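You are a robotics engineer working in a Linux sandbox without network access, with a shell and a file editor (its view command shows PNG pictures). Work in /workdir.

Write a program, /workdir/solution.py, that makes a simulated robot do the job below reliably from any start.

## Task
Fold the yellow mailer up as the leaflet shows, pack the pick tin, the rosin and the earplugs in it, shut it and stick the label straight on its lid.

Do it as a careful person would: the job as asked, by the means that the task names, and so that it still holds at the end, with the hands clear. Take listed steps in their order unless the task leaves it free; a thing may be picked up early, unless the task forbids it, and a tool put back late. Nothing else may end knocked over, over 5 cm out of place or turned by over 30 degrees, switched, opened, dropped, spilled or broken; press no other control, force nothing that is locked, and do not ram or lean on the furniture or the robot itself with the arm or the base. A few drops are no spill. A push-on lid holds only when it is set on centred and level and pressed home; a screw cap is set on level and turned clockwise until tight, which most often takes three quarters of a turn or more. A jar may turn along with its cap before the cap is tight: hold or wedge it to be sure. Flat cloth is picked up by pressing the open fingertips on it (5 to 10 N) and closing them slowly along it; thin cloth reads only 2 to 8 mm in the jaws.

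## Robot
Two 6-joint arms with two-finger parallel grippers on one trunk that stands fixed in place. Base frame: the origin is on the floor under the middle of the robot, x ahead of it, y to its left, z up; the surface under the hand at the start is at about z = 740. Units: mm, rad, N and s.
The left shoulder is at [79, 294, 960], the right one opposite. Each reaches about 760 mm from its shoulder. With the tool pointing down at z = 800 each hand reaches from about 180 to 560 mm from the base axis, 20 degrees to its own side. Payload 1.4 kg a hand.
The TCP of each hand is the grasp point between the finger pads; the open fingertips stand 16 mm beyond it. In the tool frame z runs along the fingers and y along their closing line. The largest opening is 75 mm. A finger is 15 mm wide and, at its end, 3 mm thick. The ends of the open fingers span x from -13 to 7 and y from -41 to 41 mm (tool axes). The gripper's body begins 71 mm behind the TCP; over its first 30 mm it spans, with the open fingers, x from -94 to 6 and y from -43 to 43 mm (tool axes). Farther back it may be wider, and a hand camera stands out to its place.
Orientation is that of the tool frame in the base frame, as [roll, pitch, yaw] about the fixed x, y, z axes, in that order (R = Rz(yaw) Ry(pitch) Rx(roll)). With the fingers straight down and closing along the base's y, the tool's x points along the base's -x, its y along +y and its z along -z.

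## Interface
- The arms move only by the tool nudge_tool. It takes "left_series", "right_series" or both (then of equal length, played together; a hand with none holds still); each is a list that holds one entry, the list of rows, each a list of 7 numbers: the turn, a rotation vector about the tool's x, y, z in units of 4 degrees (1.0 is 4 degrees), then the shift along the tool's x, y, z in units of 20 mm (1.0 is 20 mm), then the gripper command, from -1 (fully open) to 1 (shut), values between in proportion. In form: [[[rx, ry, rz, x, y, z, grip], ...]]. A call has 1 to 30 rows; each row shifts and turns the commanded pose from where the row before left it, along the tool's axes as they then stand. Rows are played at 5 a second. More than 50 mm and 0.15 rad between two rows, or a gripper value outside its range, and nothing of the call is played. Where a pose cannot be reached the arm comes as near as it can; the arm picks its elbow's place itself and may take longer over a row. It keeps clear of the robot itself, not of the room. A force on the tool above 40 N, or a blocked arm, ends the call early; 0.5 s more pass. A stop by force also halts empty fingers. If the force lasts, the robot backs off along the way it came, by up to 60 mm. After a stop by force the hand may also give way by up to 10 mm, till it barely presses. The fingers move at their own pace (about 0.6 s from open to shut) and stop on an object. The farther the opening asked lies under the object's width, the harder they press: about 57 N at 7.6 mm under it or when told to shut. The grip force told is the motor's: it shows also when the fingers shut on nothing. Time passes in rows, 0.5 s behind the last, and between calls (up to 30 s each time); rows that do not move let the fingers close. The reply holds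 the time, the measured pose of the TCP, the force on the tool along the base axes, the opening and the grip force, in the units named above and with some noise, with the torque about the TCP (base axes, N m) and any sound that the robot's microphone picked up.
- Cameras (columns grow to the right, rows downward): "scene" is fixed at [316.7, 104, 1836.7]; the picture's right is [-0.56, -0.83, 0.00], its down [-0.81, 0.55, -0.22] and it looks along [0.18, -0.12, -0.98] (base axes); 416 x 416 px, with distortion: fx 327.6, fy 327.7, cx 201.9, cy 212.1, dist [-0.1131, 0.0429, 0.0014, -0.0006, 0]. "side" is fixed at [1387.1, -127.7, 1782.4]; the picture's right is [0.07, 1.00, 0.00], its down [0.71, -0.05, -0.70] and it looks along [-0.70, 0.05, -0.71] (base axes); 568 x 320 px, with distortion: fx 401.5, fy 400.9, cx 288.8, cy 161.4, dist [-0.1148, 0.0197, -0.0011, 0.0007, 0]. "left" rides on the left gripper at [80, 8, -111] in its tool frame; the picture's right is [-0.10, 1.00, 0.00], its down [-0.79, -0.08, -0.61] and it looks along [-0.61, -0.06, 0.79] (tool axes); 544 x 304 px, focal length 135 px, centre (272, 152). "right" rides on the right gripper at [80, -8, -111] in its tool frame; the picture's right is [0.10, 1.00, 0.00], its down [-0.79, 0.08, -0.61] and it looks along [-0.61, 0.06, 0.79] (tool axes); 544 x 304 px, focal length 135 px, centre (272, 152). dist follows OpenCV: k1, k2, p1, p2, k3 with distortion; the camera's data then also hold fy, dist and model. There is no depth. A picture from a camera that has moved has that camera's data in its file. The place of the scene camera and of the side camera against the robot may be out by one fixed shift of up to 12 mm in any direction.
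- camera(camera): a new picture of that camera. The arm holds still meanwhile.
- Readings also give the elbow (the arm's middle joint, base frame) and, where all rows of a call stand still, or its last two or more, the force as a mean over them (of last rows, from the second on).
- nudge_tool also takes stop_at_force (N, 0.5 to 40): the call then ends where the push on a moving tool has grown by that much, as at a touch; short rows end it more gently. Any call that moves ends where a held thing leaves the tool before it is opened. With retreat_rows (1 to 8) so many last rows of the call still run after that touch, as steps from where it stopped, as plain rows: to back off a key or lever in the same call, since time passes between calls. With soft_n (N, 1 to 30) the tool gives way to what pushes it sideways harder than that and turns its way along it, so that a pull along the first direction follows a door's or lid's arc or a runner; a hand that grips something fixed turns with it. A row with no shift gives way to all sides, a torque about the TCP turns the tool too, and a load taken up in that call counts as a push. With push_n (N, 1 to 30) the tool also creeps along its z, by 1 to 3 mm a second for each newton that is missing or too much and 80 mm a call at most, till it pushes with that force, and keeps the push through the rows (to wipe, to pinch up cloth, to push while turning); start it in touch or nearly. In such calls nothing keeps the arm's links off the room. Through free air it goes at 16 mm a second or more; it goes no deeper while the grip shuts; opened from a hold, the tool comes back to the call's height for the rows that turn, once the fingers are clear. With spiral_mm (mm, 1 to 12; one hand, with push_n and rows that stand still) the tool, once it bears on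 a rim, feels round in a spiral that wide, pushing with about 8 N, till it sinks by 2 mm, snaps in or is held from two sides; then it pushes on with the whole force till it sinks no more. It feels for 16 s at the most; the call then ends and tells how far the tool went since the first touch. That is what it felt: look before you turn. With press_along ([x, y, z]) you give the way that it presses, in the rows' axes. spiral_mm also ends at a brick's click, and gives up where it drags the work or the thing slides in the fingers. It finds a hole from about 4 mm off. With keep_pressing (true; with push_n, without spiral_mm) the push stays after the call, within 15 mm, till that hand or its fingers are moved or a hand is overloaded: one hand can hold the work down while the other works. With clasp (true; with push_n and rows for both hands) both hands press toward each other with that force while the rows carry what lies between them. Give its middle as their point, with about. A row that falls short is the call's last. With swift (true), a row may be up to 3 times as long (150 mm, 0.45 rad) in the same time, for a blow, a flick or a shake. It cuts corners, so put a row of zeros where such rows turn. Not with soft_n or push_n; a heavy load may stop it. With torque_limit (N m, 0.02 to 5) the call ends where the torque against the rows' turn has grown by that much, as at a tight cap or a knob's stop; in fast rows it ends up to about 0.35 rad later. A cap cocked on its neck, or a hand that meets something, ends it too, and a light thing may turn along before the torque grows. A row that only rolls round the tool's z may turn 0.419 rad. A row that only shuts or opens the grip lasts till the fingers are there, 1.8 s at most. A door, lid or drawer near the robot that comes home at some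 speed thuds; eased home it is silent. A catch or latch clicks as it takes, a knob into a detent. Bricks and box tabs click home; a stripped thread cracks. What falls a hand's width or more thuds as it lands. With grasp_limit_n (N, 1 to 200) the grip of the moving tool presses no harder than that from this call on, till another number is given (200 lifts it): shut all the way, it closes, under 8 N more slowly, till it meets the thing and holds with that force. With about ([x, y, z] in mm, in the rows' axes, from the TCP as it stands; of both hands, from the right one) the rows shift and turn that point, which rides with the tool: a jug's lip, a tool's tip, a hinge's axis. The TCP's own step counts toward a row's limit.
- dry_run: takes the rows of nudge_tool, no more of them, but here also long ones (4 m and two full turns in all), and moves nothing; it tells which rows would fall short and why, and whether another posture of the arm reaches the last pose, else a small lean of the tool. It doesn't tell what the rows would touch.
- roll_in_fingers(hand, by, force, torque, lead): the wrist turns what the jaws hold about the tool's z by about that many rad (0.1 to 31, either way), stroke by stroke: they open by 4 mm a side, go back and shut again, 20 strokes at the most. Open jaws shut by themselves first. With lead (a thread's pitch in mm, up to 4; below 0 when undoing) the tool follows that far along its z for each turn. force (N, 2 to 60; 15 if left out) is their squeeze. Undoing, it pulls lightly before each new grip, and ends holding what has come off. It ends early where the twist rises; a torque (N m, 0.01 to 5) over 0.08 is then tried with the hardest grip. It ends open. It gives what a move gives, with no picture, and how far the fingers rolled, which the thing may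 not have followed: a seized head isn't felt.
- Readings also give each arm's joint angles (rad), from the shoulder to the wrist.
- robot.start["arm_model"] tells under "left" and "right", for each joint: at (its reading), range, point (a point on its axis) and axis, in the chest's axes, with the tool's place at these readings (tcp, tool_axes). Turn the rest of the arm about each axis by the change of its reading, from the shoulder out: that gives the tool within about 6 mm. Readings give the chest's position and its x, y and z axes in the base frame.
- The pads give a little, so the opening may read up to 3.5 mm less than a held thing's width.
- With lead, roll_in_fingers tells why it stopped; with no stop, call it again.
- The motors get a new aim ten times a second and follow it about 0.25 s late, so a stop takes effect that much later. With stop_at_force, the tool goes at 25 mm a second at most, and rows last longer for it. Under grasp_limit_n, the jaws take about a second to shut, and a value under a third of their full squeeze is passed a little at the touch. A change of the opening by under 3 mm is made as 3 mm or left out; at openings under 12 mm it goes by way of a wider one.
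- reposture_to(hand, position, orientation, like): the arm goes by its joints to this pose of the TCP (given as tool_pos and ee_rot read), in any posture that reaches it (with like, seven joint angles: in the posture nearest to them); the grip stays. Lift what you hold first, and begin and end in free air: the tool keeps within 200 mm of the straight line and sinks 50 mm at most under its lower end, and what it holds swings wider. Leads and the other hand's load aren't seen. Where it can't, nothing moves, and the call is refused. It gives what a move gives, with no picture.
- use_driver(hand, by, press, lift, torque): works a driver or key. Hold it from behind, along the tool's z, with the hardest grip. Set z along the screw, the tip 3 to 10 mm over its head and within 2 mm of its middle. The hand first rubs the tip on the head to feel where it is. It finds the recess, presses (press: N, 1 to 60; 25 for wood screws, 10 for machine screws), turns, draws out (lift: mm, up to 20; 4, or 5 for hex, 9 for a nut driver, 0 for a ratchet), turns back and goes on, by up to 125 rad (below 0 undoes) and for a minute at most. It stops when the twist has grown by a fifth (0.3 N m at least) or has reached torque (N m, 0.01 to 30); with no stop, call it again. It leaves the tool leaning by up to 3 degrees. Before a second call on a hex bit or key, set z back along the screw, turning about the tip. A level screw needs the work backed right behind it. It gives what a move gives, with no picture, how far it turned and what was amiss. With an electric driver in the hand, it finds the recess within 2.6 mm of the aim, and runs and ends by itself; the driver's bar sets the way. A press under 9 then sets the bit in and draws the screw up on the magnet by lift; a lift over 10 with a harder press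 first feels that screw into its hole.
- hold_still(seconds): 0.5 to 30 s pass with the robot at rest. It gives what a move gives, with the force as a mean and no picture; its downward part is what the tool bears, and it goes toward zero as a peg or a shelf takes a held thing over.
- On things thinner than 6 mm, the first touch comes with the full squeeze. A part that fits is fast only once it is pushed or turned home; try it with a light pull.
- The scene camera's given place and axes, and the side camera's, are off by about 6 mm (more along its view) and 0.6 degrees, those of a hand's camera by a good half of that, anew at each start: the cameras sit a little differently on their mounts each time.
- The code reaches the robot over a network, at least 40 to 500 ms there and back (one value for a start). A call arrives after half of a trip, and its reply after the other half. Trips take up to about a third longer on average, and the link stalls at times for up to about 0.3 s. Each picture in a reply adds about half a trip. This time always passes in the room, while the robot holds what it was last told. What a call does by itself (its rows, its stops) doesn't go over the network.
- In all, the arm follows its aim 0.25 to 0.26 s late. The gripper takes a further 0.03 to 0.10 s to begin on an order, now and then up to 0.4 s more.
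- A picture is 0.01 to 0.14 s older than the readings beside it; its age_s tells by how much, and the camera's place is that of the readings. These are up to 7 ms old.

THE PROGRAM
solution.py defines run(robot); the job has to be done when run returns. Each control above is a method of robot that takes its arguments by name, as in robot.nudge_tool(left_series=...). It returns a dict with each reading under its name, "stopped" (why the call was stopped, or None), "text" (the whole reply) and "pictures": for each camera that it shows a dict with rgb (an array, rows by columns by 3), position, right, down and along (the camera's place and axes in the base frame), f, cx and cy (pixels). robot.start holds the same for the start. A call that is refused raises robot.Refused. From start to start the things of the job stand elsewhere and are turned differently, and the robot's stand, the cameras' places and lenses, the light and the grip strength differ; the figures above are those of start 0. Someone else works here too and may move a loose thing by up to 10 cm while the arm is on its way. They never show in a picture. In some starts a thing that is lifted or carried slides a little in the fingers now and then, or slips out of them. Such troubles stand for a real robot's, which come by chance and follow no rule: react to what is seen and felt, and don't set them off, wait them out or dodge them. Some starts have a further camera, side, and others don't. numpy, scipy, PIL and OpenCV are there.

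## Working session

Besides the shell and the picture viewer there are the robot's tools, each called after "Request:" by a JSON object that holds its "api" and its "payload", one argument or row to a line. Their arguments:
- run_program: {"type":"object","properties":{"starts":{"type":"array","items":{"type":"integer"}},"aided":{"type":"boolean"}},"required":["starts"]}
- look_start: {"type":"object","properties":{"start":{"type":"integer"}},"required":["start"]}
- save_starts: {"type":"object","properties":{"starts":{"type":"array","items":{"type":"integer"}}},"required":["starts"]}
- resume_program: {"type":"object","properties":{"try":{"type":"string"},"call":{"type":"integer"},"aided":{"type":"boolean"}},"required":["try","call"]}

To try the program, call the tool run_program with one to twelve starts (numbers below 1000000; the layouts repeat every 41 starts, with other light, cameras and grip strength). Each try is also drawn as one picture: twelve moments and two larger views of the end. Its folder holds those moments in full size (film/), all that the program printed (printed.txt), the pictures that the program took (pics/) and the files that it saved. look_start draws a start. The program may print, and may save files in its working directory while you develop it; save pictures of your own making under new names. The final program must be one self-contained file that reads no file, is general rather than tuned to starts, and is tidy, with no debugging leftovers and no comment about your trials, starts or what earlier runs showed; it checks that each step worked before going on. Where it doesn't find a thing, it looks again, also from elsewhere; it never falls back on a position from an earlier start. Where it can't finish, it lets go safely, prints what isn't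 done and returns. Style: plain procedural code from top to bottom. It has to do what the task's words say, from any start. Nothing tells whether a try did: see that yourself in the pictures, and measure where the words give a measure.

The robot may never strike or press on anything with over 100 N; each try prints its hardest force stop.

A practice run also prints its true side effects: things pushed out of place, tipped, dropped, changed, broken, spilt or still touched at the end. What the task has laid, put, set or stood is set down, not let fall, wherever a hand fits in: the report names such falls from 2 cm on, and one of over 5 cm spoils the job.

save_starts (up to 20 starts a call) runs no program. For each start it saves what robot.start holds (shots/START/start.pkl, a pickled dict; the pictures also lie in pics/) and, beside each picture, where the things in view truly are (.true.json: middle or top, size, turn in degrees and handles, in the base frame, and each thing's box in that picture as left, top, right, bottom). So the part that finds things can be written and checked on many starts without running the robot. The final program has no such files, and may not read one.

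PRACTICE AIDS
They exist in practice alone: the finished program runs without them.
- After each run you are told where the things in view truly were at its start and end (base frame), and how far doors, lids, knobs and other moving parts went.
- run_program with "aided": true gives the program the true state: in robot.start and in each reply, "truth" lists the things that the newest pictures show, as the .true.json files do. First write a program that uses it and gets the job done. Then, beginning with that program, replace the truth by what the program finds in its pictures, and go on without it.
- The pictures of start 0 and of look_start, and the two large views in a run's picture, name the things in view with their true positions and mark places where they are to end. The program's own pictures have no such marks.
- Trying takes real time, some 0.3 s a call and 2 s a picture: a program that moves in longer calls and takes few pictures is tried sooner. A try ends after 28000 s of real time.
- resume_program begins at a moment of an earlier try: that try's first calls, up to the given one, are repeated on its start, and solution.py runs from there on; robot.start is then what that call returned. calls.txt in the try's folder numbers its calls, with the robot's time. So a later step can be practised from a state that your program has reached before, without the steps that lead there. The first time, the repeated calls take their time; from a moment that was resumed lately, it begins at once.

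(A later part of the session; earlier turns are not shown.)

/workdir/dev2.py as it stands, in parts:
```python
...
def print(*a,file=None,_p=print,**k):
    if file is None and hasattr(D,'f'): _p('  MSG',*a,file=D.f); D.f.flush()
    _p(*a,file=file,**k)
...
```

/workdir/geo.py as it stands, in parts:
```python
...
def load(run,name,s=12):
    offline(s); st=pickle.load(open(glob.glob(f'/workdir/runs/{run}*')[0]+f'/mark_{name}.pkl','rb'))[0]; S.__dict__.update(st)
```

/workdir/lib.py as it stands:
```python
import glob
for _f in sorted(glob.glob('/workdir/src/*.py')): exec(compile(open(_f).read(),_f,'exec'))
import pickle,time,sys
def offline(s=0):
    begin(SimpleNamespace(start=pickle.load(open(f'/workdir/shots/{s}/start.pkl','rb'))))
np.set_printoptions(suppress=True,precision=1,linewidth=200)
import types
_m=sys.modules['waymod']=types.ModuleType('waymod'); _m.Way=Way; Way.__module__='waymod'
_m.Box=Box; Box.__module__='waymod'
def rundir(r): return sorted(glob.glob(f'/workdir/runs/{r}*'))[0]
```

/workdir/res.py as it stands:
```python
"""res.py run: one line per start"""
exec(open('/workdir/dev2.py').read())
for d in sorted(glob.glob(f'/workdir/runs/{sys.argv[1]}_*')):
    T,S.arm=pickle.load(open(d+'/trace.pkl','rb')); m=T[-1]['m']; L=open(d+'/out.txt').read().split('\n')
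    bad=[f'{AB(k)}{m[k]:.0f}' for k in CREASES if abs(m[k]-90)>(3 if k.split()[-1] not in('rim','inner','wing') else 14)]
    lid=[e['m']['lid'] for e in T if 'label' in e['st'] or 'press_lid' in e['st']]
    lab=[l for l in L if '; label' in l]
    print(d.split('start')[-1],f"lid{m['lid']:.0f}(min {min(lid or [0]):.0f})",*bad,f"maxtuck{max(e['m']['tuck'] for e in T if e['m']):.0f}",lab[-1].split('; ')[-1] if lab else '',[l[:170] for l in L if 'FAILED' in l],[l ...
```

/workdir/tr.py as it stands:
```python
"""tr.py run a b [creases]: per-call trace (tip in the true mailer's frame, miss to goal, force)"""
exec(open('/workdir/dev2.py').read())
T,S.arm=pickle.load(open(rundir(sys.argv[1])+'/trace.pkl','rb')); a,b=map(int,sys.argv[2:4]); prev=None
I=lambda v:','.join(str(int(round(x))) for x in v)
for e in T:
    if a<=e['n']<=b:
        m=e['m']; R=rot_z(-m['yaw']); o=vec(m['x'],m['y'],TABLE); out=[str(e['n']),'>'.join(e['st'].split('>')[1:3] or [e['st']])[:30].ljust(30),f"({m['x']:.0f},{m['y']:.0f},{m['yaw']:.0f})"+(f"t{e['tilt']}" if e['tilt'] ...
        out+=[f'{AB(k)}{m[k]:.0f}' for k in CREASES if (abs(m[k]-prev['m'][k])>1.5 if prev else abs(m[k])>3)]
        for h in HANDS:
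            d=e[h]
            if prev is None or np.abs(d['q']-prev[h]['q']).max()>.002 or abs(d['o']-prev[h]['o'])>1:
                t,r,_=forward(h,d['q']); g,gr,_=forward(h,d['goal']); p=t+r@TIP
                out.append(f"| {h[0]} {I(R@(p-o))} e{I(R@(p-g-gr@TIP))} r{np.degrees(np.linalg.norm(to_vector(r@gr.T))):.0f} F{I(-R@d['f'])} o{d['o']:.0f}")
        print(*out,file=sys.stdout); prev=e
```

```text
truly, parts that move: yellow mailer left inner wall turns from 90 (shut) to 0 (open) degrees: 0 at the start, 0 to 131.9 on the way, 96.5 at the end; yellow mailer left wall top turns from 90 (shut) to 0 (open) degrees: 0 at the start, -2.7 to 83.3 on the way, 82.9 at the end; yellow mailer left outer wall turns from 90 (shut) to 0 (open) degrees: -0 at the start, -0.1 to 91.2 on the way, 89.7 at the end; yellow mailer left back ear turns from 90 (shut) to 0 (open) degrees: 0 at the start, -13.9 to 147.8 on the way, 89.5 at the end; yellow mailer front wall turns from 90 (shut) to 0 (open) degrees: 0 at the start, 0 to 143.4 on the way, 89.4 at the end; yellow mailer left lid wing turns from 90 (shut) to 0 (open) degrees: 0 at the start, -30.3 to 152.4 on the way, 90.3 at the end; yellow mailer left front ear turns from 90 (shut) to 0 (open) degrees: -0 at the start, -1.2 to 144.2 on the way, 89.5 at the end; yellow mailer back wall turns from 90 (shut) to 0 (open) degrees: -0 at the start, -0.2 to 141.2 on the way, 90.9 at the end

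start 37: the program ran to its end; ended at 1465 s after 789 calls; force stops 1, the hardest at 40 N; side effects: none; picture: runs/090_start37/film.png
truly, at the start (base frame, mm): yellow mailer middle [301.0, -33.0, 741.0], turned -100.0 degrees; pick tin middle [218.0, 243.0, 748.0], turned -98.0 degrees; yellow mailer inside top [304.0, -34.0, 743.0], turned -100.0 degrees; rosin middle [449.0, 275.0, 748.0], turned -176.0 degrees; earplugs middle [328.0, 312.0, 748.0], turned -103.0 degrees; label middle [304.0, -417.0, 815.0], turned -76.0 degrees; yellow mailer left inner wall middle [340.0, 184.0, 741.0], turned to 0.0 degrees (shut 90.0, open 0.0); yellow mailer right outer wall middle [275.0, -171.0, 741.0], turned to -0.0 degrees (shut 90.0, open 0.0); yellow mailer left wall top middle [333.0, 145.0, 741.0], turned to 0.0 degrees (shut 90.0, open 0.0); yellow mailer right back ear middle [371.0, -175.0, 741.0], turned to 0.0 degrees (shut 90.0, open 0.0); yellow mailer back wall middle [395.0, -50.0, 741.0], turned to -0.0 degrees (shut 90.0, open 0.0); yellow mailer right wall top middle [268.0, -211.0, 741.0], turned to 0.0 degrees (shut 90.0, open 0.0); yellow mailer left outer wall middle [326.0, 105.0, 741.0], turned to -0.0 degrees (shut 90.0, open 0.0); yellow mailer right front ear middle [185.0, -141.0, 741.0], turned to -0.0 degrees (shut 90.0, open 0.0); yellow mailer right inner wall middle [261.0, -250.0, 741.0], turned to 0.0 degrees (shut 90.0, open 0.0); yellow mailer front wall middle [206.0, -16.0, 741.0], turned to 0.0 degrees (shut 90.0, open 0.0)
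truly, at the end (base frame, mm): yellow mailer middle [388.0, -25.0, 741.0], turned -68.0 degrees; pick tin middle [406.0, -47.0, 751.0], turned 20.0 degrees; yellow mailer inside top [392.0, -23.0, 743.0], turned -68.0 degrees; earplugs middle [404.0, -41.0, 768.0], turned -158.0 degrees; label middle [398.0, -45.0, 818.0], turned -68.0 degrees; yellow mailer right wall top middle [425.0, -118.0, 816.0], turned to 88.2 degrees (shut 90.0, open 0.0); yellow mailer left wall top middle [351.0, 68.0, 816.0], turned to 81.0 degrees (shut 90.0, open 0.0); yellow mailer right front ear middle [394.0, -130.0, 777.0], turned to 89.5 degrees (shut 90.0, open 0.0); yellow mailer left back ear middle [380.0, 80.0, 777.0], turned to 89.5 degrees (shut 90.0, open 0.0); yellow mailer right outer wall middle [426.0, -121.0, 779.0], turned to 89.6 degrees (shut 90.0, open 0.0); yellow mailer right lid wing middle [422.0, -109.0, 788.0], turned to 92.4 degrees (shut 90.0, open 0.0); yellow mailer right inner wall middle [424.0, -114.0, 779.0], turned to 91.3 degrees (shut 90.0, open 0.0); yellow mailer left outer wall middle [349.0, 71.0, 779.0], turned to 89.7 degrees (shut 90.0, open 0.0); yellow mailer left lid wing middle [355.0, 60.0, 788.0], turned to 92.0 degrees (shut 90.0, open 0.0); yellow mailer left inner wall middle [352.0, 65.0, 780.0], turned to 98.4 degrees (shut 90.0, open 0.0); yellow mailer right back ear middle [455.0, -106.0, 777.0], turned to 89.5 degrees (shut 90.0, open 0.0)
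truly, parts that move: yellow mailer left inner wall turns from 90 (shut) to 0 (open) degrees: 0 at the start, 0 to 132.2 on the way, 98.4 at the end; yellow mailer right outer wall turns from 90 (shut) to 0 (open) degrees: -0 at the start, -2.1 to 90.4 on the way, 89.6 at the end; yellow mailer left wall top turns from 90 (shut) to 0 (open) degrees: 0 at the start, -2.7 to 85.4 on the way, 81 at the end; yellow mailer right back ear turns from 90 (shut) to 0 (open) degrees: 0 at the start, -11.9 to 146.9 on the way, 89.5 at the end; yellow mailer back wall turns from 90 (shut) to 0 (open) degrees: -0 at the start, -0.2 to 141.8 on the way, 90.9 at the end; yellow mailer right wall top turns from 90 (shut) to 0 (open) degrees: 0 at the start, -2.5 to 89.3 on the way, 88.2 at the end; yellow mailer left outer wall turns from 90 (shut) to 0 (open) degrees: -0 at the start, -0.2 to 91.1 on the way, 89.7 at the end; yellow mailer right front ear turns from 90 (shut) to 0 (open) degrees: -0 at the start, -23.1 to 151 on the way, 89.5 at the end
```

```bash
cd /workdir; python res.py 090; grep -n -A14 "folding the left side" runs/090_start25/out.txt | cut -c1-260 | head -70
```

```text
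20 lid91(min -0) maxtuck131 label [4.0, -23.0, 75.0] yaw 0.0 tilt 2 [] ['straightening the front wall: a pose was out of reach', 'straightening the front wall: a pose was out of reach']
21 lid91(min -0) maxtuck127 label [4.0, -27.0, 75.0] yaw 0.0 tilt 2 [] ['raising the back wall: a pose was out of reach']
23 lid91(min -0) maxtuck122 label [-2.0, -21.0, 75.0] yaw -1.0 tilt 2 [] []
24 lid91(min -0) maxtuck115 label [7.0, -24.0, 75.0] yaw -1.0 tilt 2 [] ['sticking the label on: a pose was out of reach']
25 lid-2(min -0) front83 back83 lid-2 tuck-0 LW-14 LR73 LI106 RFE81 RBE87 RW-0 RO0 RR-0 RI-0 maxtuck-0  ["FAILED GiveUp('folding the left side') fold_sides:32>achieve:78>achieve:93"] ['folding the left side: the inner wall does not roll in', 'folding the left side: the inner wall does not roll in', 'folding the left side: the inner wall does not roll in', 'folding the left side: the inner wall does not roll in', 'folding the left side: the inner wall does not roll in']
27 lid91(min -0) maxtuck138 label [-1.0, -25.0, 75.0] yaw 0.0 tilt 2 [] []
28 lid91(min -0) maxtuck131 label [-0.0, -20.0, 75.0] yaw 0.0 tilt 2 [] []
31 lid84(min -0) lid84 tuck96 maxtuck127 label [-61.0, -460.0, 75.0] yaw 31.0 tilt 0 ["FAILED GiveUp('pressing the lid home') label_box:54>achieve:78>achieve:93"] ['packing the pick tin: the pick tin is not in the fingers']
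32 lid91(min -0) maxtuck121 label [-1.0, -26.0, 75.0] yaw -1.0 tilt 2 [] ['packing the earplugs: the earplugs is not in the fingers']
34 lid91(min -0) maxtuck124 label [2.0, -20.0, 75.0] yaw 0.0 tilt 2 [] []
35 lid91(min -0) maxtuck126 label [-0.0, -23.0, 75.0] yaw 0.0 tilt 2 [] []
37 lid89(min -0) maxtuck135 label [2.0, -22.0, 78.0] yaw 0.0 tilt 0 [] []
35:== 346 t674 r833 folding the left side
36-   T (386,3,1.4) front83 back80 LFE85 LBE89 LW-14 LI55 RFE81 RBE87  | 0.9 x+4 y-4
37:== 370 t720 r899 folding the left side
38-   T (388,5,0.4) front83 back80 LFE85 LBE89 LW-14 LO50 LI34 RFE81 RBE87  | 0.9 x+3 y-4
39:== 391 t768 r968 folding the left side
40-  ! 413 attempt:79>fold_side:416>latch:397 stopped in row 6 (right hand): the force on the tool passed its limit at 40 N (the reading []
41-   T (396,-6,1.4) front83 back83 LFE90 LBE90 LW-14 LO90 LR73 LI106 RFE81 RBE87  | 0.9 x+3 y-4 LR+17 LI-17
42:== 445 t877 r1148 folding the left side
43:  MSG folding the left side: the inner wall does not roll in
44-   T (401,-6,-0.6) front83 back83 LFE90 LBE90 LW-14 LO90 LR72 LI107 RFE81 RBE87  | 0.9 x+5 y-4 LR+17 LI-21
45:== 461 t916 r1194 folding the left side
46:  MSG folding the left side: the inner wall does not roll in
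47-   T (406,-7,-2.6) front83 back83 LFE90 LBE90 LW-14 LO90 LR72 LI107 RFE81 RBE87  | 0.8 x+6 y-4 LR+17 LI-21
48:== 477 t952 r1237 folding the left side
49:  MSG folding the left side: the inner wall does not roll in
50-   T (412,-8,-4.6) front83 back83 LFE90 LBE90 LW-14 LO90 LR72 LI107 RFE81 RBE87  | 0.8 x+4 y-4 LR+17 LI-23
51:== 493 t988 r1280 folding the left side
52:  MSG folding the left side: the inner wall does not roll in
53-   T (417,-9,-6.6) front83 back83 LFE90 LBE90 LW-14 LO90 LR73 LI107 RFE81 RBE87  | 0.8 x+4 y-4 LR+17 LI-22
54:== 509 t1024 r1323 folding the left side
55:  MSG folding the left side: the inner wall does not roll in
56-   T (424,-10,-9.6) front83 back83 LFE90 LBE90 LW-14 LO90 LR73 LI106 RFE81 RBE87  | 0.9 y-3 LR+17 LI-22
57:FAILED GiveUp('folding the left side') fold_sides:32>achieve:78>achieve:93
58-end call 527 t 1064 real 1366 cpu 44
```

```bash
cd /workdir && for s in 31 32 37; do echo "--- $s"; sed -n '/stage pack_items/,$p' runs/090_start$s/out.txt | cut -c1-250; done
```

```text
--- 31
== 537 t1105 r1426 stage pack_items
== 537 t1105 r1426 packing the pick tin
   saw pick tin [320.0, 363.0] yaw -54 err [-0.5, 4.9] 0.0
  MSG packing the pick tin: the pick tin is not in the fingers
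   T (394,-6,2.6) front89 back89 LFE90 LBE90 LW-13 LO90 LR88 LI92 RFE90 RBE90 RO90 RR94 RI86  | 0.8 x+5
   in box pick tin [-7.5, 14.3, 11.0] tilt 0 seen True
== 567 t1152 r1466 packing the rosin
   saw rosin [543.0, 357.0] yaw 65 err [4.8, 3.1] -0.3
   T (395,-5,1.6) front89 back89 LFE90 LBE90 LW-13 LO90 LR88 LI92 RFE90 RBE90 RO90 RR94 RI86  | 0.9 x+5
   in box rosin [12.5, 29.8, 28.0] tilt 0 seen True
== 591 t1195 r1506 packing the earplugs
   saw earplugs [444.0, 356.0] yaw 73 err [4.5, 2.3] -1.0
   T (395,-5,1.6) front89 back89 LFE90 LBE90 LW-13 LO90 LR88 LI92 RFE90 RBE90 RO90 RR94 RI86  | 0.9 x+5
   in box earplugs [2.5, -28.0, 22.0] tilt 31 seen True
   rosin [21.0, 52.0, 22.0] yaw -1.0 tilt 36; earplugs [3.0, -28.0, 22.0] yaw 0.0 tilt 31; pick tin [-6.0, 13.0, 11.0] yaw 0.0 tilt 0; label [-29.0, -471.0, 75.0] yaw 34.0 tilt 0
== 621 t1245 r1549 stage shut_box
== 621 t1245 r1549 folding the left wing
   T (395,-5,1.6) front89 back89 LFE90 LBE90 LW91 LO90 LR88 LI92 RFE90 RBE90 RO90 RR94 RI86  | 0.9 x+3
== 643 t1299 r1653 folding the right wing
   T (394,-6,2.6) front89 back90 LFE90 LBE90 LW91 LO90 LR88 LI92 RFE90 RBE90 RW89 RO90 RR94 RI86  | 0.9 x+4
== 663 t1351 r1751 shutting the lid
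   T (403,-13,4.6) front89 back91 lid83 tuck96 LFE90 LBE90 LW91 LO90 LR88 LI92 RFE90 RBE90 RW89 RO90 RR94 RI86  | 0.9 x+5
   rosin [20.0, 55.0, 21.0] yaw -1.0 tilt 31; earplugs [1.0, -31.0, 21.0] yaw -1.0 tilt 27; pick tin [-8.0, 14.0, 11.0] yaw -1.0 tilt 0; label [-61.0, -460.0, 75.0] yaw 31.0 tilt 0
== 706 t1433 r1901 stage label_box
== 706 t1433 r1901 sticking the label on
   T (375,-33,23.6) front89 back91 lid83 tuck96 LFE90 LBE90 LW91 LO90 LR88 LI92 RFE90 RBE90 RW89 RO90 RR94 RI86  | 0.9 x+4
   saw label [375.0, -482.0] yaw 35 err [-3.3, -5.6] -0.5
   T (378,-31,22.6) front89 back91 lid83 tuck96 LFE90 LBE90 LW91 LO90 LR88 LI92 RFE90 RBE90 RW89 RO90 RR94 RI86  | 0.9 x+4
== 765 t1537 r2054 pressing the lid home
   T (378,-31,22.6) front89 back91 lid83 tuck96 LFE90 LBE90 LW91 LO90 LR88 LI92 RFE90 RBE90 RW89 RO90 RR94 RI86  | 0.9 x+4
== 776 t1560 r2082 pressing the lid home
   T (378,-31,22.6) front89 back91 lid84 tuck96 LFE90 LBE90 LW91 LO90 LR88 LI92 RFE90 RBE90 RW89 RO90 RR94 RI86  | 0.9 x+3 y+3
== 787 t1583 r2109 pressing the lid home
   T (378,-31,22.6) front90 back91 lid84 tuck96 LFE90 LBE90 LW91 LO90 LR88 LI92 RFE90 RBE90 RW89 RO90 RR94 RI86  | 0.9 x+3 y+3
FAILED GiveUp('pressing the lid home') label_box:54>achieve:78>achieve:93
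end call 800 t 1609 real 2136 cpu 51
--- 32
== 515 t990 r1323 stage pack_items
== 515 t990 r1323 packing the pick tin
   saw pick tin [330.0, 358.0] yaw -46 err [-3.3, 2.8] -0.4
   T (398,-2,2.7) front89 back89 LFE90 LBE90 LW-18 LO90 LR88 LI92 RFE90 RBE90 RO90 RR88 RI92  | 0.9 
   in box pick tin [10.0, -29.4, 11.0] tilt 0 seen True
== 536 t1027 r1358 packing the rosin
   saw rosin [542.0, 361.0] yaw 74 err [-0.7, 1.6] -0.4
   T (398,-2,2.7) front89 back89 LFE90 LBE90 LW-18 LO90 LR88 LI92 RFE90 RBE90 RO90 RR88 RI92  | 0.9 
   in box rosin [14.2, 33.5, 11.0] tilt 0 seen True
== 562 t1068 r1395 packing the earplugs
   saw earplugs [444.0, 362.0] yaw -90 err [-0.5, 3.0] 0.4
  MSG packing the earplugs: the earplugs is not in the fingers
   T (398,-2,2.7) front89 back89 LFE90 LBE90 LW-18 LO90 LR88 LI92 RFE90 RBE90 RO90 RR88 RI92  | 0.9 
== 583 t1101 r1420 packing the earplugs
   saw earplugs [442.0, 360.0] yaw 87 err [-0.5, 3.0] -0.6
   T (398,-2,2.7) front89 back89 LFE90 LBE90 LW-18 LO90 LR88 LI92 RFE90 RBE90 RO90 RR88 RI92  | 0.9 
   in box earplugs [5.3, -21.2, 28.0] tilt 0 seen True
   rosin [14.0, 34.0, 11.0] yaw -1.0 tilt 0; earplugs [5.0, -21.0, 28.0] yaw 0.0 tilt 0; pick tin [10.0, -29.0, 11.0] yaw -1.0 tilt 0; label [-104.0, -473.0, 75.0] yaw 9.0 tilt 0
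== 607 t1140 r1459 stage shut_box
== 607 t1140 r1459 folding the left wing
   T (397,-2,1.7) front89 back90 LFE90 LBE90 LW90 LO90 LR88 LI92 RFE90 RBE90 RO90 RR88 RI92  | 0.9 
== 629 t1190 r1531 folding the right wing
   T (395,-2,1.7) front89 back90 LFE90 LBE90 LW90 LO90 LR88 LI92 RFE90 RBE90 RW89 RO90 RR88 RI92  | 0.9 
== 651 t1240 r1599 shutting the lid
   T (403,-9,4.7) front89 back91 lid91 tuck88 LFE90 LBE90 LW90 LO90 LR88 LI92 RFE90 RBE90 RW89 RO90 RR87 RI92  | 0.9 tuck+8
   rosin [11.0, 34.0, 11.0] yaw -1.0 tilt 0; earplugs [5.0, -21.0, 28.0] yaw 0.0 tilt 0; pick tin [7.0, -30.0, 11.0] yaw -1.0 tilt 0; label [-124.0, -461.0, 75.0] yaw 7.0 tilt 0
== 697 t1318 r1754 stage label_box
== 697 t1318 r1755 sticking the label on
   T (380,-26,21.7) front89 back91 lid91 tuck88 LFE90 LBE90 LW90 LO90 LR88 LI92 RFE90 RBE90 RW89 RO90 RR87 RI92  | 0.9 tuck+8
   saw label [314.0, -481.0] yaw 12 err [-3.4, -1.4] 0.1
   T (379,-26,21.7) front89 back91 lid91 tuck88 LFE90 LBE90 LW90 LO90 LR88 LI92 RFE90 RBE90 RW89 RO90 RR87 RI92  | 0.9 x+3 tuck+8
   rosin [13.0, 34.0, 11.0] yaw -1.0 tilt 0; earplugs [5.0, -22.0, 28.0] yaw 0.0 tilt 0; pick tin [8.0, -30.0, 11.0] yaw -1.0 tilt 0; label [-1.0, -26.0, 75.0] yaw -1.0 tilt 2
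end call 757 t 1414 real 1910 cpu 49
--- 37
== 551 t1048 r1407 stage pack_items
   T (382,7,-0.6) front89 back89 LFE90 LBE90 LW-14 LO90 LR81 LI98 RFE90 RBE90 RO90 RR88 RI91  | 0.7 y+3 LFE-7 LR+9 LI-8
== 563 t1069 r1428 packing the pick tin
   saw pick tin [335.0, 360.0] yaw -53 err [-9.6, 6.9] 0.3
   T (389,5,-0.6) front89 back89 LFE90 LBE90 LW-14 LO90 LR81 LI98 RFE90 RBE90 RO90 RR88 RI91  | 0.8 y+3 LFE-7 LR+9 LI-8
   in box pick tin [9.0, -27.0, 11.0] tilt 0 seen True
== 584 t1106 r1465 packing the rosin
   saw rosin [542.0, 359.0] yaw 2 err [-7.3, 9.2] 0.9
   T (389,5,-1.6) front89 back89 LFE90 LBE90 LW-14 LO90 LR81 LI98 RFE90 RBE90 RO90 RR88 RI91  | 0.7 LFE-7 LR+9 LI-8
   in box rosin [15.4, 37.3, 11.0] tilt 0 seen True
== 610 t1145 r1505 packing the earplugs
   saw earplugs [445.0, 362.0] yaw 80 err [-5.9, 8.3] 0.6
   T (389,5,-1.6) front89 back89 LFE90 LBE90 LW-14 LO90 LR81 LI98 RFE90 RBE90 RO90 RR88 RI91  | 0.7 LFE-7 LR+9 LI-8
   in box earplugs [9.3, -19.8, 28.0] tilt 0 seen True
   rosin [15.0, 37.0, 11.0] yaw 0.0 tilt 0; earplugs [9.0, -20.0, 28.0] yaw 1.0 tilt 0; pick tin [9.0, -27.0, 11.0] yaw -1.0 tilt 0; label [-83.0, -427.0, 75.0] yaw 15.0 tilt 0
== 636 t1188 r1546 stage shut_box
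== 636 t1188 r1546 folding the left wing
   T (386,5,-0.6) front89 back90 LFE90 LBE90 LW92 LO90 LR81 LI98 RFE90 RBE90 RO90 RR88 RI91  | 0.8 x+3 LFE-7 LR+9 LI-8
== 657 t1236 r1617 folding the right wing
   T (383,4,-0.6) front89 back90 LFE90 LBE90 LW92 LO90 LR81 LI98 RFE90 RBE90 RW93 RO90 RR88 RI91  | 0.7 LFE-7 LR+9 LI-8
== 680 t1288 r1728 shutting the lid
   T (375,-2,1.4) front89 back91 lid91 tuck88 LFE90 LBE90 LW92 LO90 LR81 LI98 RFE90 RBE90 RW92 RO90 RR88 RI91  | 0.8 x+3 y+6 tuck+8 LFE-7 LR+9 LI-8
   rosin [15.0, 37.0, 11.0] yaw 0.0 tilt 0; earplugs [9.0, -21.0, 28.0] yaw 0.0 tilt 0; pick tin [9.0, -27.0, 11.0] yaw -2.0 tilt 0; label [-91.0, -415.0, 75.0] yaw 12.0 tilt 0
== 726 t1367 r1874 stage label_box
== 726 t1367 r1874 sticking the label on
   T (382,-28,21.4) front89 back91 lid91 tuck88 LFE90 LBE90 LW92 LO90 LR81 LI98 RFE90 RBE90 RW92 RO90 RR88 RI91  | 0.8 x+3 tuck+8 LFE-7 LR+9 LI-8
   saw label [290.0, -424.0] yaw 14 err [-3.8, -5.0] 0.3
   T (382,-28,21.4) front89 back91 lid89 tuck91 LFE90 LBE90 LW92 LO90 LR81 LI98 RFE90 RBE90 RW92 RO90 RR88 RI91  | 0.7 y+3 LFE-7 LR+9 LI-8
   rosin [30.0, 57.0, 11.0] yaw -20.0 tilt 0; earplugs [9.0, -21.0, 28.0] yaw 0.0 tilt 0; pick tin [8.0, -27.0, 11.0] yaw -2.0 tilt 0; label [2.0, -22.0, 78.0] yaw 0.0 tilt 0
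end call 789 t 1465 real 2027 cpu 54
```

```bash
cd /workdir && python tr.py 090_start25 400 445 | cut -c1-230; grep -h -A1 "folding the right side" runs/090_start2[0-4]/out.txt | head -4; for s in 20 21 23 24 27 28; do grep -B1 -m1 "folding the right side" runs/090_start$s/out.txt | head -1; done
```

```text
400 fold_side:415>roll_side:380    (388,4,0) front82 back80 LFE90 LBE90 LW-14 LO90 LR14 LI131 RFE81 RBE87 | l 35,83,47 e16,-1,17 r3 F3,-5,-7 o33 | r -10,-43,1 e-8,-6,-5 r2 F1,0,-15 o0
401 fold_side:415>roll_side:380    (388,5,0) LR29 LI127 | l 36,88,44 e18,1,20 r5 F-1,-1,1 o27 | r -9,-43,5 e-6,-5,0 r2 F0,1,-4 o0
402 fold_side:415>roll_side:380    (388,5,0) | l 35,86,41 e16,0,17 r4 F1,-4,-7 o27 | r -11,-43,1 e-8,-5,-5 r2 F0,0,-13 o0
403 fold_side:416>latch:393        (388,5,0) LR36 LI125 | l 38,91,40 e19,-5,21 r5 F0,-1,1 o23 | r -9,-43,5 e-7,-5,0 r1 F1,1,-5 o0
404 fold_side:416>latch:393        (388,5,0) LR41 | l 33,91,28 e14,-4,9 r4 F-2,0,-10 o23 | r -11,-43,1 e-9,-5,-5 r2 F1,1,-14 o0
405 fold_side:416>latch:394        (388,5,0) LR55 | l 32,97,26 e13,2,8 r3 F-2,-1,-11 o8
406 fold_side:416>latch:395        (388,5,0) LI121 | l 32,95,27 e13,0,8 r3 F-2,-2,-10 o12
407 fold_side:416>latch:397        (388,5,0) LR57 | l 32,97,27 e13,0,8 r3 F0,-3,-4 o12 | r -11,-43,1 e-8,-5,-4 r2 F1,2,-16 o0
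408 fold_side:416>latch:398        (388,5,0) LR59 LI119 | l 28,101,21 e9,4,3 r2 F0,-3,-25 o12 | r -10,-42,1 e-8,-4,-4 r2 F1,1,-14 o0
409 fold_side:416>latch:397        (388,5,0) | l 31,98,26 e12,0,7 r3 F0,-3,-4 o13 | r -11,-43,1 e-8,-5,-4 r2 F1,2,-16 o0
410 fold_side:416>latch:398        (388,5,0) LR64 LI116 | l 27,102,22 e8,4,3 r2 F-1,-2,-24 o13
411 fold_side:416>latch:397        (388,5,0) | l 30,98,25 e11,1,7 r3 F0,-4,-4 o14
412 fold_side:416>latch:398        (388,5,0) | l 27,102,21 e8,4,2 r2 F0,-3,-25 o14
413 fold_side:416>latch:397        (392,-1,1)t1z2 LR58 LI119 | l 32,97,30 e15,-7,11 r6 F0,0,-1 o14 | r -12,-38,6 e-6,-7,0 r2 F-1,0,-1 o0
414 fold_side:416>latch:397        (392,-1,1) | l 31,98,30 e-1,0,0 r0 F0,0,-1 o14 | r -13,-38,1 e-6,-6,-4 r2 F2,1,-14 o0
415 fold_side:416>latch:397        (392,-1,1) LR60 | l 31,101,28 e14,-4,9 r4 F3,-4,-9 o16
416 fold_side:416>latch:398        (392,-1,1) | l 27,104,22 e10,-1,3 r3 F2,-5,-26 o16
417 fold_side:416>latch:397        (392,-1,1) | l 31,100,28 e14,-5,9 r5 F5,-9,-8 o17
418 fold_side:416>latch:398        (392,-1,1) | l 27,104,21 e10,-2,2 r4 F3,-8,-26 o17
419 fold_side:416>latch:393        (392,-1,1) LR70 LI97 | l 25,95,25 e8,-6,6 r2 F0,2,-12 o24 | r -13,-38,1 e-7,-6,-4 r2 F1,2,-16 o0
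420 fold_side:416>latch:394        (392,-1,1) LI111 | l 24,100,24 e7,-1,5 r2 F3,0,-15 o8
421 fold_side:416>latch:395        (392,-1,1) LI106 | l 25,98,25 e9,-3,6 r3 F1,0,-16 o14
422 fold_side:416>latch:397        (392,-1,1) LI109 | l 24,97,25 e7,-5,6 r2 F3,-2,-9 o13
423 fold_side:416>latch:398        (392,-1,1) | l 19,104,17 e2,1,-1 r1 F0,-1,-26 o14
424 fold_side:416>latch:397        (392,-1,1) LI111 | l 24,99,25 e7,-4,6 r2 F2,-2,-7 o13
425 fold_side:416>latch:398        (392,-1,1) LR72 LI108 | l 19,105,17 e2,1,-2 r1 F1,-1,-26 o13
426 fold_side:416>latch:397        (392,-1,1) LR74 LI106 | l 24,100,25 e7,-4,6 r2 F2,-2,-8 o14 | r -13,-38,1 e-7,-6,-5 r2 F1,2,-18 o0
427 fold_side:416>latch:398        (392,-1,1) LR77 LI103 | l 19,104,17 e2,0,-1 r1 F1,-2,-26 o14 | r -13,-38,1 e-6,-7,-5 r2 F0,2,-16 o0
428 fold_side:416>latch:397        (393,-1,0) | l 22,99,25 e8,-5,6 r4 F6,-10,-11 o13
429 fold_side:416>latch:398        (393,-1,0) | l 18,102,18 e4,-2,-1 r3 F6,-12,-30 o13
430 fold_side:416>latch:397        (394,-2,0)t1z2 | l 22,99,27 e9,-7,8 r5 F9,-14,-11 o13 | r -13,-38,1 e-5,-8,-4 r2 F1,3,-19 o0
431 fold_side:416>latch:398        (394,-4,1) | l 20,103,18 e5,-5,-1 r5 F6,-11,-28 o13 | r -13,-37,1 e-5,-9,-5 r3 F0,2,-16 o0
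432 fold_side:416>latch:397        (395,-5,1)t1 LR79 LI101 | l 23,100,26 e9,-10,7 r6 F9,-15,-13 o14 | r -13,-37,2 e-4,-9,-4 r3 F1,4,-19 o0
433 fold_side:416>latch:398        (396,-6,1) | l 18,103,18 e5,-7,-1 r6 F7,-14,-29 o14 | r -13,-37,0 e-3,-11,-5 r3 F0,3,-16 o0
434 fold_side:416>latch:403        (396,-6,1) LR76 LI103 | l 19,101,25 e6,-6,4 r2 F-3,3,-1 o14 | r -13,-37,1 e-3,-11,-4 r3 F1,3,-18 o0
435 fold_side:416>latch:404        (396,-6,1) LR74 LI105 | l 12,108,20 e-1,1,0 r1 F-1,2,0 o60
436 fold_side:416>latch:407        (396,-6,1) | l 10,108,109 e-3,1,-4 r1 F0,0,2 o60
437 fold_side:423>let_go:59        (396,-6,1) | l 10,108,109 e-3,1,-4 r1 F0,-1,0 o60 | r -12,-38,6 e1,0,0 r1 F-2,0,-2 o0
438 fold_side:423>let_go:60        (396,-6,1) | r -13,-38,36 e0,-1,-4 r0 F0,0,2 o0
439 attempt:79><lambda             (396,-6,1) | l -2,223,161 e-3,1,1 r2 F-1,-1,1 o75 | r -13,-38,36 e1,-1,-4 r0 F0,0,1 o0
440 attempt:79><lambda             (396,-6,1) | l -1,223,162 e-2,1,2 r0 F0,0,0 o75
441 attempt:79><lambda             (396,-6,1) | r -11,-207,156 e-1,1,-4 r1 F-1,0,0 o75
442 attempt:79><lambda             (396,-6,1) | r -10,-209,159 e-1,-1,-1 r0 F-1,-2,0 o75
== 504 t954 r1280 folding the right side
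   T (394,35,4.2) front88 back88 LFE90 LBE90 LW-14 LO90 LR88 LI92 RFE87 RBE86 RI54  | 0.8 front-8
== 528 t1002 r1341 folding the right side
   T (395,34,4.2) front88 back88 LFE90 LBE90 LW-14 LO90 LR88 LI92 RFE87 RBE86 RO49 RI35  | 0.8 x+3 front-7
   T (394,35,4.2) front88 back87 LFE90 LBE90 LW-14 LO90 LR88 LI92 RFE87 RBE86  | 0.9 front-10
   T (394,-6,4.0) front88 back87 LFE90 LBE90 LW-13 LO90 LR84 LI95 RFE87 RBE93  | 0.7 LFE-6 LO-6 LI-7
   T (402,-1,3.1) front88 back87 LFE90 LBE90 LW-19 LO90 LR81 LI98 RFE92 RBE83  | 0.8 front-9 LR+9 LI-9
   T (408,64,1.2) front88 back87 LFE90 LBE90 LW-12 LO90 LR88 LI91 RFE89 RBE86  | 0.8 front-6 LR-11 LI-9
   T (389,22,1.4) front88 back87 LFE90 LBE90 LW-12 LO90 LR88 LI92 RFE87 RBE89  | 0.8 x+4
   T (390,-4,2.7) front88 back87 LFE90 LBE90 LW-13 LO90 LR81 LI98 RFE89 RBE89  | 0.8 LR+9 LI-7
```

```bash
cd /workdir && cat tr.py; cat > t1.py <<'E'
exec(open('/workdir/dev2.py').read())
T,arms=pickle.load(open('runs/090_start37/trace.pkl','rb'))
for e in T:
    if e['n']>690: print(e['n'],round(e['t']),e['st'][-60:],'lid %.1f tuck %.1f'%(e['m']['lid'],e['m']['tuck']),'lid' in e['fresh'])
E
python t1.py; grep -n "force on the tool" runs/090_start{37,35,24}/calls.txt runs/090_start{37,35,24}/out.txt | cut -c1-260
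```

```text
"""tr.py run a b [creases]: per-call trace (tip in the true mailer's frame, miss to goal, force)"""
exec(open('/workdir/dev2.py').read())
T,S.arm=pickle.load(open(rundir(sys.argv[1])+'/trace.pkl','rb')); a,b=map(int,sys.argv[2:4]); prev=None
I=lambda v:','.join(str(int(round(x))) for x in v)
for e in T:
    if a<=e['n']<=b:
        m=e['m']; R=rot_z(-m['yaw']); o=vec(m['x'],m['y'],TABLE); out=[str(e['n']),'>'.join(e['st'].split('>')[1:3] or [e['st']])[:30].ljust(30),f"({m['x']:.0f},{m['y']:.0f},{m['yaw']:.0f})"+(f"t{e['tilt']}" if e['tilt'] else '')+(f"z{e['z']-741:.0f}" if e['z']>742 else '')]
        out+=[f'{AB(k)}{m[k]:.0f}' for k in CREASES if (abs(m[k]-prev['m'][k])>1.5 if prev else abs(m[k])>3)]
        for h in HANDS:
            d=e[h]
            if prev is None or np.abs(d['q']-prev[h]['q']).max()>.002 or abs(d['o']-prev[h]['o'])>1:
                t,r,_=forward(h,d['q']); g,gr,_=forward(h,d['goal']); p=t+r@TIP
                out.append(f"| {h[0]} {I(R@(p-o))} e{I(R@(p-g-gr@TIP))} r{np.degrees(np.linalg.norm(to_vector(r@gr.T))):.0f} F{I(-R@d['f'])} o{d['o']:.0f}")
        print(*out,file=sys.stdout); prev=e
691 1310 attempt:79>shut_lid:125>hand_tuck_over:70 lid 9.2 tuck 77.8 True
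692 1312 attempt:79>shut_lid:125>hand_tuck_over:70 lid 12.2 tuck 91.7 True
693 1313 attempt:79>shut_lid:125>hand_tuck_over:70 lid 12.2 tuck 91.7 True
694 1314 attempt:79>shut_lid:125>hand_tuck_over:70 lid 12.3 tuck 91.8 True
696 1318 attempt:79>shut_lid:125>hand_tuck_over:73>travel:123 lid 12.3 tuck 91.8 True
697 1320 attempt:79>shut_lid:125>hand_tuck_over:74 lid 12.3 tuck 91.8 True
698 1320 attempt:79>shut_lid:125>hand_tuck_over:75 lid 12.3 tuck 91.8 True
699 1322 attempt:79>shut_lid:125>hand_tuck_over:75 lid 12.3 tuck 91.8 True
700 1324 attempt:79>shut_lid:125>hand_tuck_over:76 lid 12.4 tuck 92.3 True
702 1325 attempt:79>shut_lid:125>hand_tuck_over:78 lid 8.3 tuck 96.8 True
703 1327 attempt:79>shut_lid:125>hand_tuck_over:79 lid 8.3 tuck 96.9 True
704 1333 attempt:79>shut_lid:125>hand_tuck_over:80>travel:123 lid 8.2 tuck 97.6 True
705 1334 attempt:79>shut_lid:126>fold_tuck:88 lid 8.0 tuck 101.3 True
706 1335 attempt:79>shut_lid:126>fold_tuck:88 lid 8.2 tuck 109.7 True
707 1336 attempt:79>shut_lid:126>fold_tuck:88 lid 9.1 tuck 115.1 True
709 1341 attempt:79>shut_lid:127>swing_lid:99 lid 39.3 tuck 135.2 True
710 1342 attempt:79>shut_lid:127>swing_lid:103 lid 45.6 tuck 135.0 True
711 1343 attempt:79>shut_lid:127>swing_lid:103 lid 48.2 tuck 134.6 True
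712 1344 attempt:79>shut_lid:127>swing_lid:103 lid 52.5 tuck 133.4 True
714 1345 attempt:79>shut_lid:127>swing_lid:103 lid 58.8 tuck 130.6 True
715 1346 attempt:79>shut_lid:127>swing_lid:103 lid 68.1 tuck 127.3 True
717 1350 attempt:79>shut_lid:128 lid 64.4 tuck 106.1 True
719 1352 attempt:79>shut_lid:131 lid 91.3 tuck 88.4 True
720 1361 attempt:79>shut_lid:133 lid 91.3 tuck 88.4 True
721 1363 attempt:79>shut_lid:134 lid 91.3 tuck 88.4 True
722 1366 observe:25>attempt:79><lambda>:25>travel:123 lid 91.3 tuck 88.4 False
723 1367 observe:25>attempt:79><lambda>:25>travel:123 lid 91.3 tuck 88.4 False
727 1370 ><lambda>:175>shift_mailer:158>slide:106>press:40>travel:123 lid 91.3 tuck 88.4 True
728 1372 ><lambda>:175>shift_mailer:158>slide:106>press:40>travel:123 lid 91.3 tuck 88.4 False
729 1373 <lambda>:175>shift_mailer:158>slide:106>press:42>together:34 lid 91.3 tuck 88.4 False
730 1375 <lambda>:175>shift_mailer:158>slide:106>press:43>together:34 lid 91.3 tuck 88.4 False
731 1376 tempt:79><lambda>:175>shift_mailer:158>slide:116>together:34 lid 91.3 tuck 88.4 False
732 1376 tempt:79><lambda>:175>shift_mailer:158>slide:116>together:34 lid 91.3 tuck 88.4 False
733 1377 tempt:79><lambda>:175>shift_mailer:158>slide:116>together:34 lid 91.3 tuck 88.4 False
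734 1378 tempt:79><lambda>:175>shift_mailer:158>slide:116>together:34 lid 91.3 tuck 88.4 False
735 1379 tempt:79><lambda>:175>shift_mailer:158>slide:116>together:34 lid 91.3 tuck 88.4 False
736 1380 tempt:79><lambda>:175>shift_mailer:158>slide:116>together:34 lid 91.3 tuck 88.4 False
737 1380 tempt:79><lambda>:175>shift_mailer:158>slide:116>together:34 lid 91.3 tuck 88.4 False
738 1382 lambda>:175>shift_mailer:158>slide:121>let_go:59>together:34 lid 91.3 tuck 88.4 False
739 1383 lambda>:175>shift_mailer:158>slide:121>let_go:60>together:34 lid 91.3 tuck 88.4 False
740 1385 l:65>put_at:176>observe:25>attempt:79><lambda>:25>travel:123 lid 91.3 tuck 88.4 True
741 1388 l:65>put_at:176>observe:25>attempt:79><lambda>:25>travel:123 lid 91.3 tuck 88.4 False
745 1391 bel:21>seek_label:72>seek:56>look_down:50>look:20>travel:123 lid 91.3 tuck 88.4 True
747 1396 attempt:79>stick_label:66>peel_label:22>travel:123 lid 91.3 tuck 88.4 True
749 1398 attempt:79>stick_label:66>peel_label:24 lid 91.3 tuck 88.4 True
750 1399 attempt:79>stick_label:66>peel_label:25 lid 91.3 tuck 88.4 True
751 1400 attempt:79>stick_label:66>peel_label:25 lid 91.3 tuck 88.4 True
752 1401 attempt:79>stick_label:66>peel_label:25 lid 91.3 tuck 88.4 True
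753 1404 attempt:79>stick_label:66>peel_label:26 lid 91.3 tuck 88.4 True
754 1405 attempt:79>stick_label:66>peel_label:27 lid 91.3 tuck 88.4 True
755 1406 attempt:79>stick_label:66>peel_label:27 lid 91.3 tuck 88.4 True
756 1409 attempt:79>stick_label:66>peel_label:28 lid 91.3 tuck 88.4 True
757 1415 attempt:79>stick_label:66>peel_label:30 lid 91.3 tuck 88.4 True
759 1421 attempt:79>stick_label:67>lay_label:46>travel:123 lid 91.3 tuck 88.4 True
760 1422 attempt:79>stick_label:67>lay_label:47 lid 91.3 tuck 88.4 True
761 1423 attempt:79>stick_label:67>lay_label:48 lid 91.3 tuck 88.4 True
762 1424 attempt:79>stick_label:67>lay_label:48 lid 91.3 tuck 88.4 True
763 1425 attempt:79>stick_label:67>lay_label:48 lid 91.3 tuck 88.4 True
765 1430 attempt:79>stick_label:67>lay_label:50 lid 90.9 tuck 88.8 True
767 1432 t:79>stick_label:67>lay_label:53>hold:47>press:40>travel:123 lid 90.9 tuck 88.7 True
768 1433 :79>stick_label:67>lay_label:53>hold:47>press:42>together:34 lid 91.0 tuck 88.7 True
769 1435 :79>stick_label:67>lay_label:53>hold:47>press:43>together:34 lid 91.3 tuck 88.4 True
770 1437 attempt:79>stick_label:67>lay_label:54 lid 91.3 tuck 88.3 True
771 1441 attempt:79>stick_label:67>lay_label:55 lid 91.4 tuck 88.3 True
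772 1446 attempt:79>stick_label:67>lay_label:56>travel:123 lid 91.4 tuck 88.2 True
773 1448 attempt:79>stick_label:67>lay_label:57>let_go:59>together:34 lid 91.4 tuck 88.3 True
774 1449 attempt:79>stick_label:67>lay_label:57>let_go:60>together:34 lid 88.6 tuck 91.1 True
775 1450 t:79>stick_label:67>lay_label:59>hold:47>press:40>travel:123 lid 88.6 tuck 91.1 True
776 1451 :79>stick_label:67>lay_label:59>hold:47>press:42>together:34 lid 88.6 tuck 91.1 True
777 1453 :79>stick_label:67>lay_label:59>hold:47>press:43>together:34 lid 91.4 tuck 88.2 True
778 1454 attempt:79>stick_label:67>lay_label:60>let_go:59>together:34 lid 91.4 tuck 88.2 True
779 1455 attempt:79>stick_label:67>lay_label:60>let_go:60>together:34 lid 88.6 tuck 91.1 True
780 1456 t:79>stick_label:67>lay_label:59>hold:47>press:40>travel:123 lid 88.6 tuck 91.1 True
781 1457 :79>stick_label:67>lay_label:59>hold:47>press:42>together:34 lid 88.8 tuck 90.8 True
782 1459 :79>stick_label:67>lay_label:59>hold:47>press:43>together:34 lid 91.4 tuck 88.2 True
783 1460 attempt:79>stick_label:67>lay_label:60>let_go:59>together:34 lid 91.4 tuck 88.2 True
784 1461 attempt:79>stick_label:67>lay_label:60>let_go:60>together:34 lid 88.8 tuck 90.9 True
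785 1464 observe:25>attempt:79><lambda>:25>travel:123 lid 88.8 tuck 90.9 False
786 1465 observe:25>attempt:79><lambda>:25>travel:123 lid 88.8 tuck 90.9 False
runs/090_start37/out.txt:38:  ! 451 attempt:79>fold_side:416>latch:397 stopped in row 6 (right hand): the force on the tool passed its limit at 40 N (the reading []
runs/090_start35/out.txt:38:  ! 436 attempt:79>fold_side:416>latch:398 stopped in row 4 (right hand): the force on the tool passed its limit at 40 N (the reading []
runs/090_start35/out.txt:39:  ! 442 attempt:79>fold_side:416>latch:393 stopped in row 3 (right hand): the force on the tool passed its limit at 40 N (the reading []
runs/090_start24/out.txt:46:  ! 624 attempt:79>fold_side:416>latch:398 stopped in row 3 (left hand): the force on the tool passed its limit at 40 N (the readings []
```

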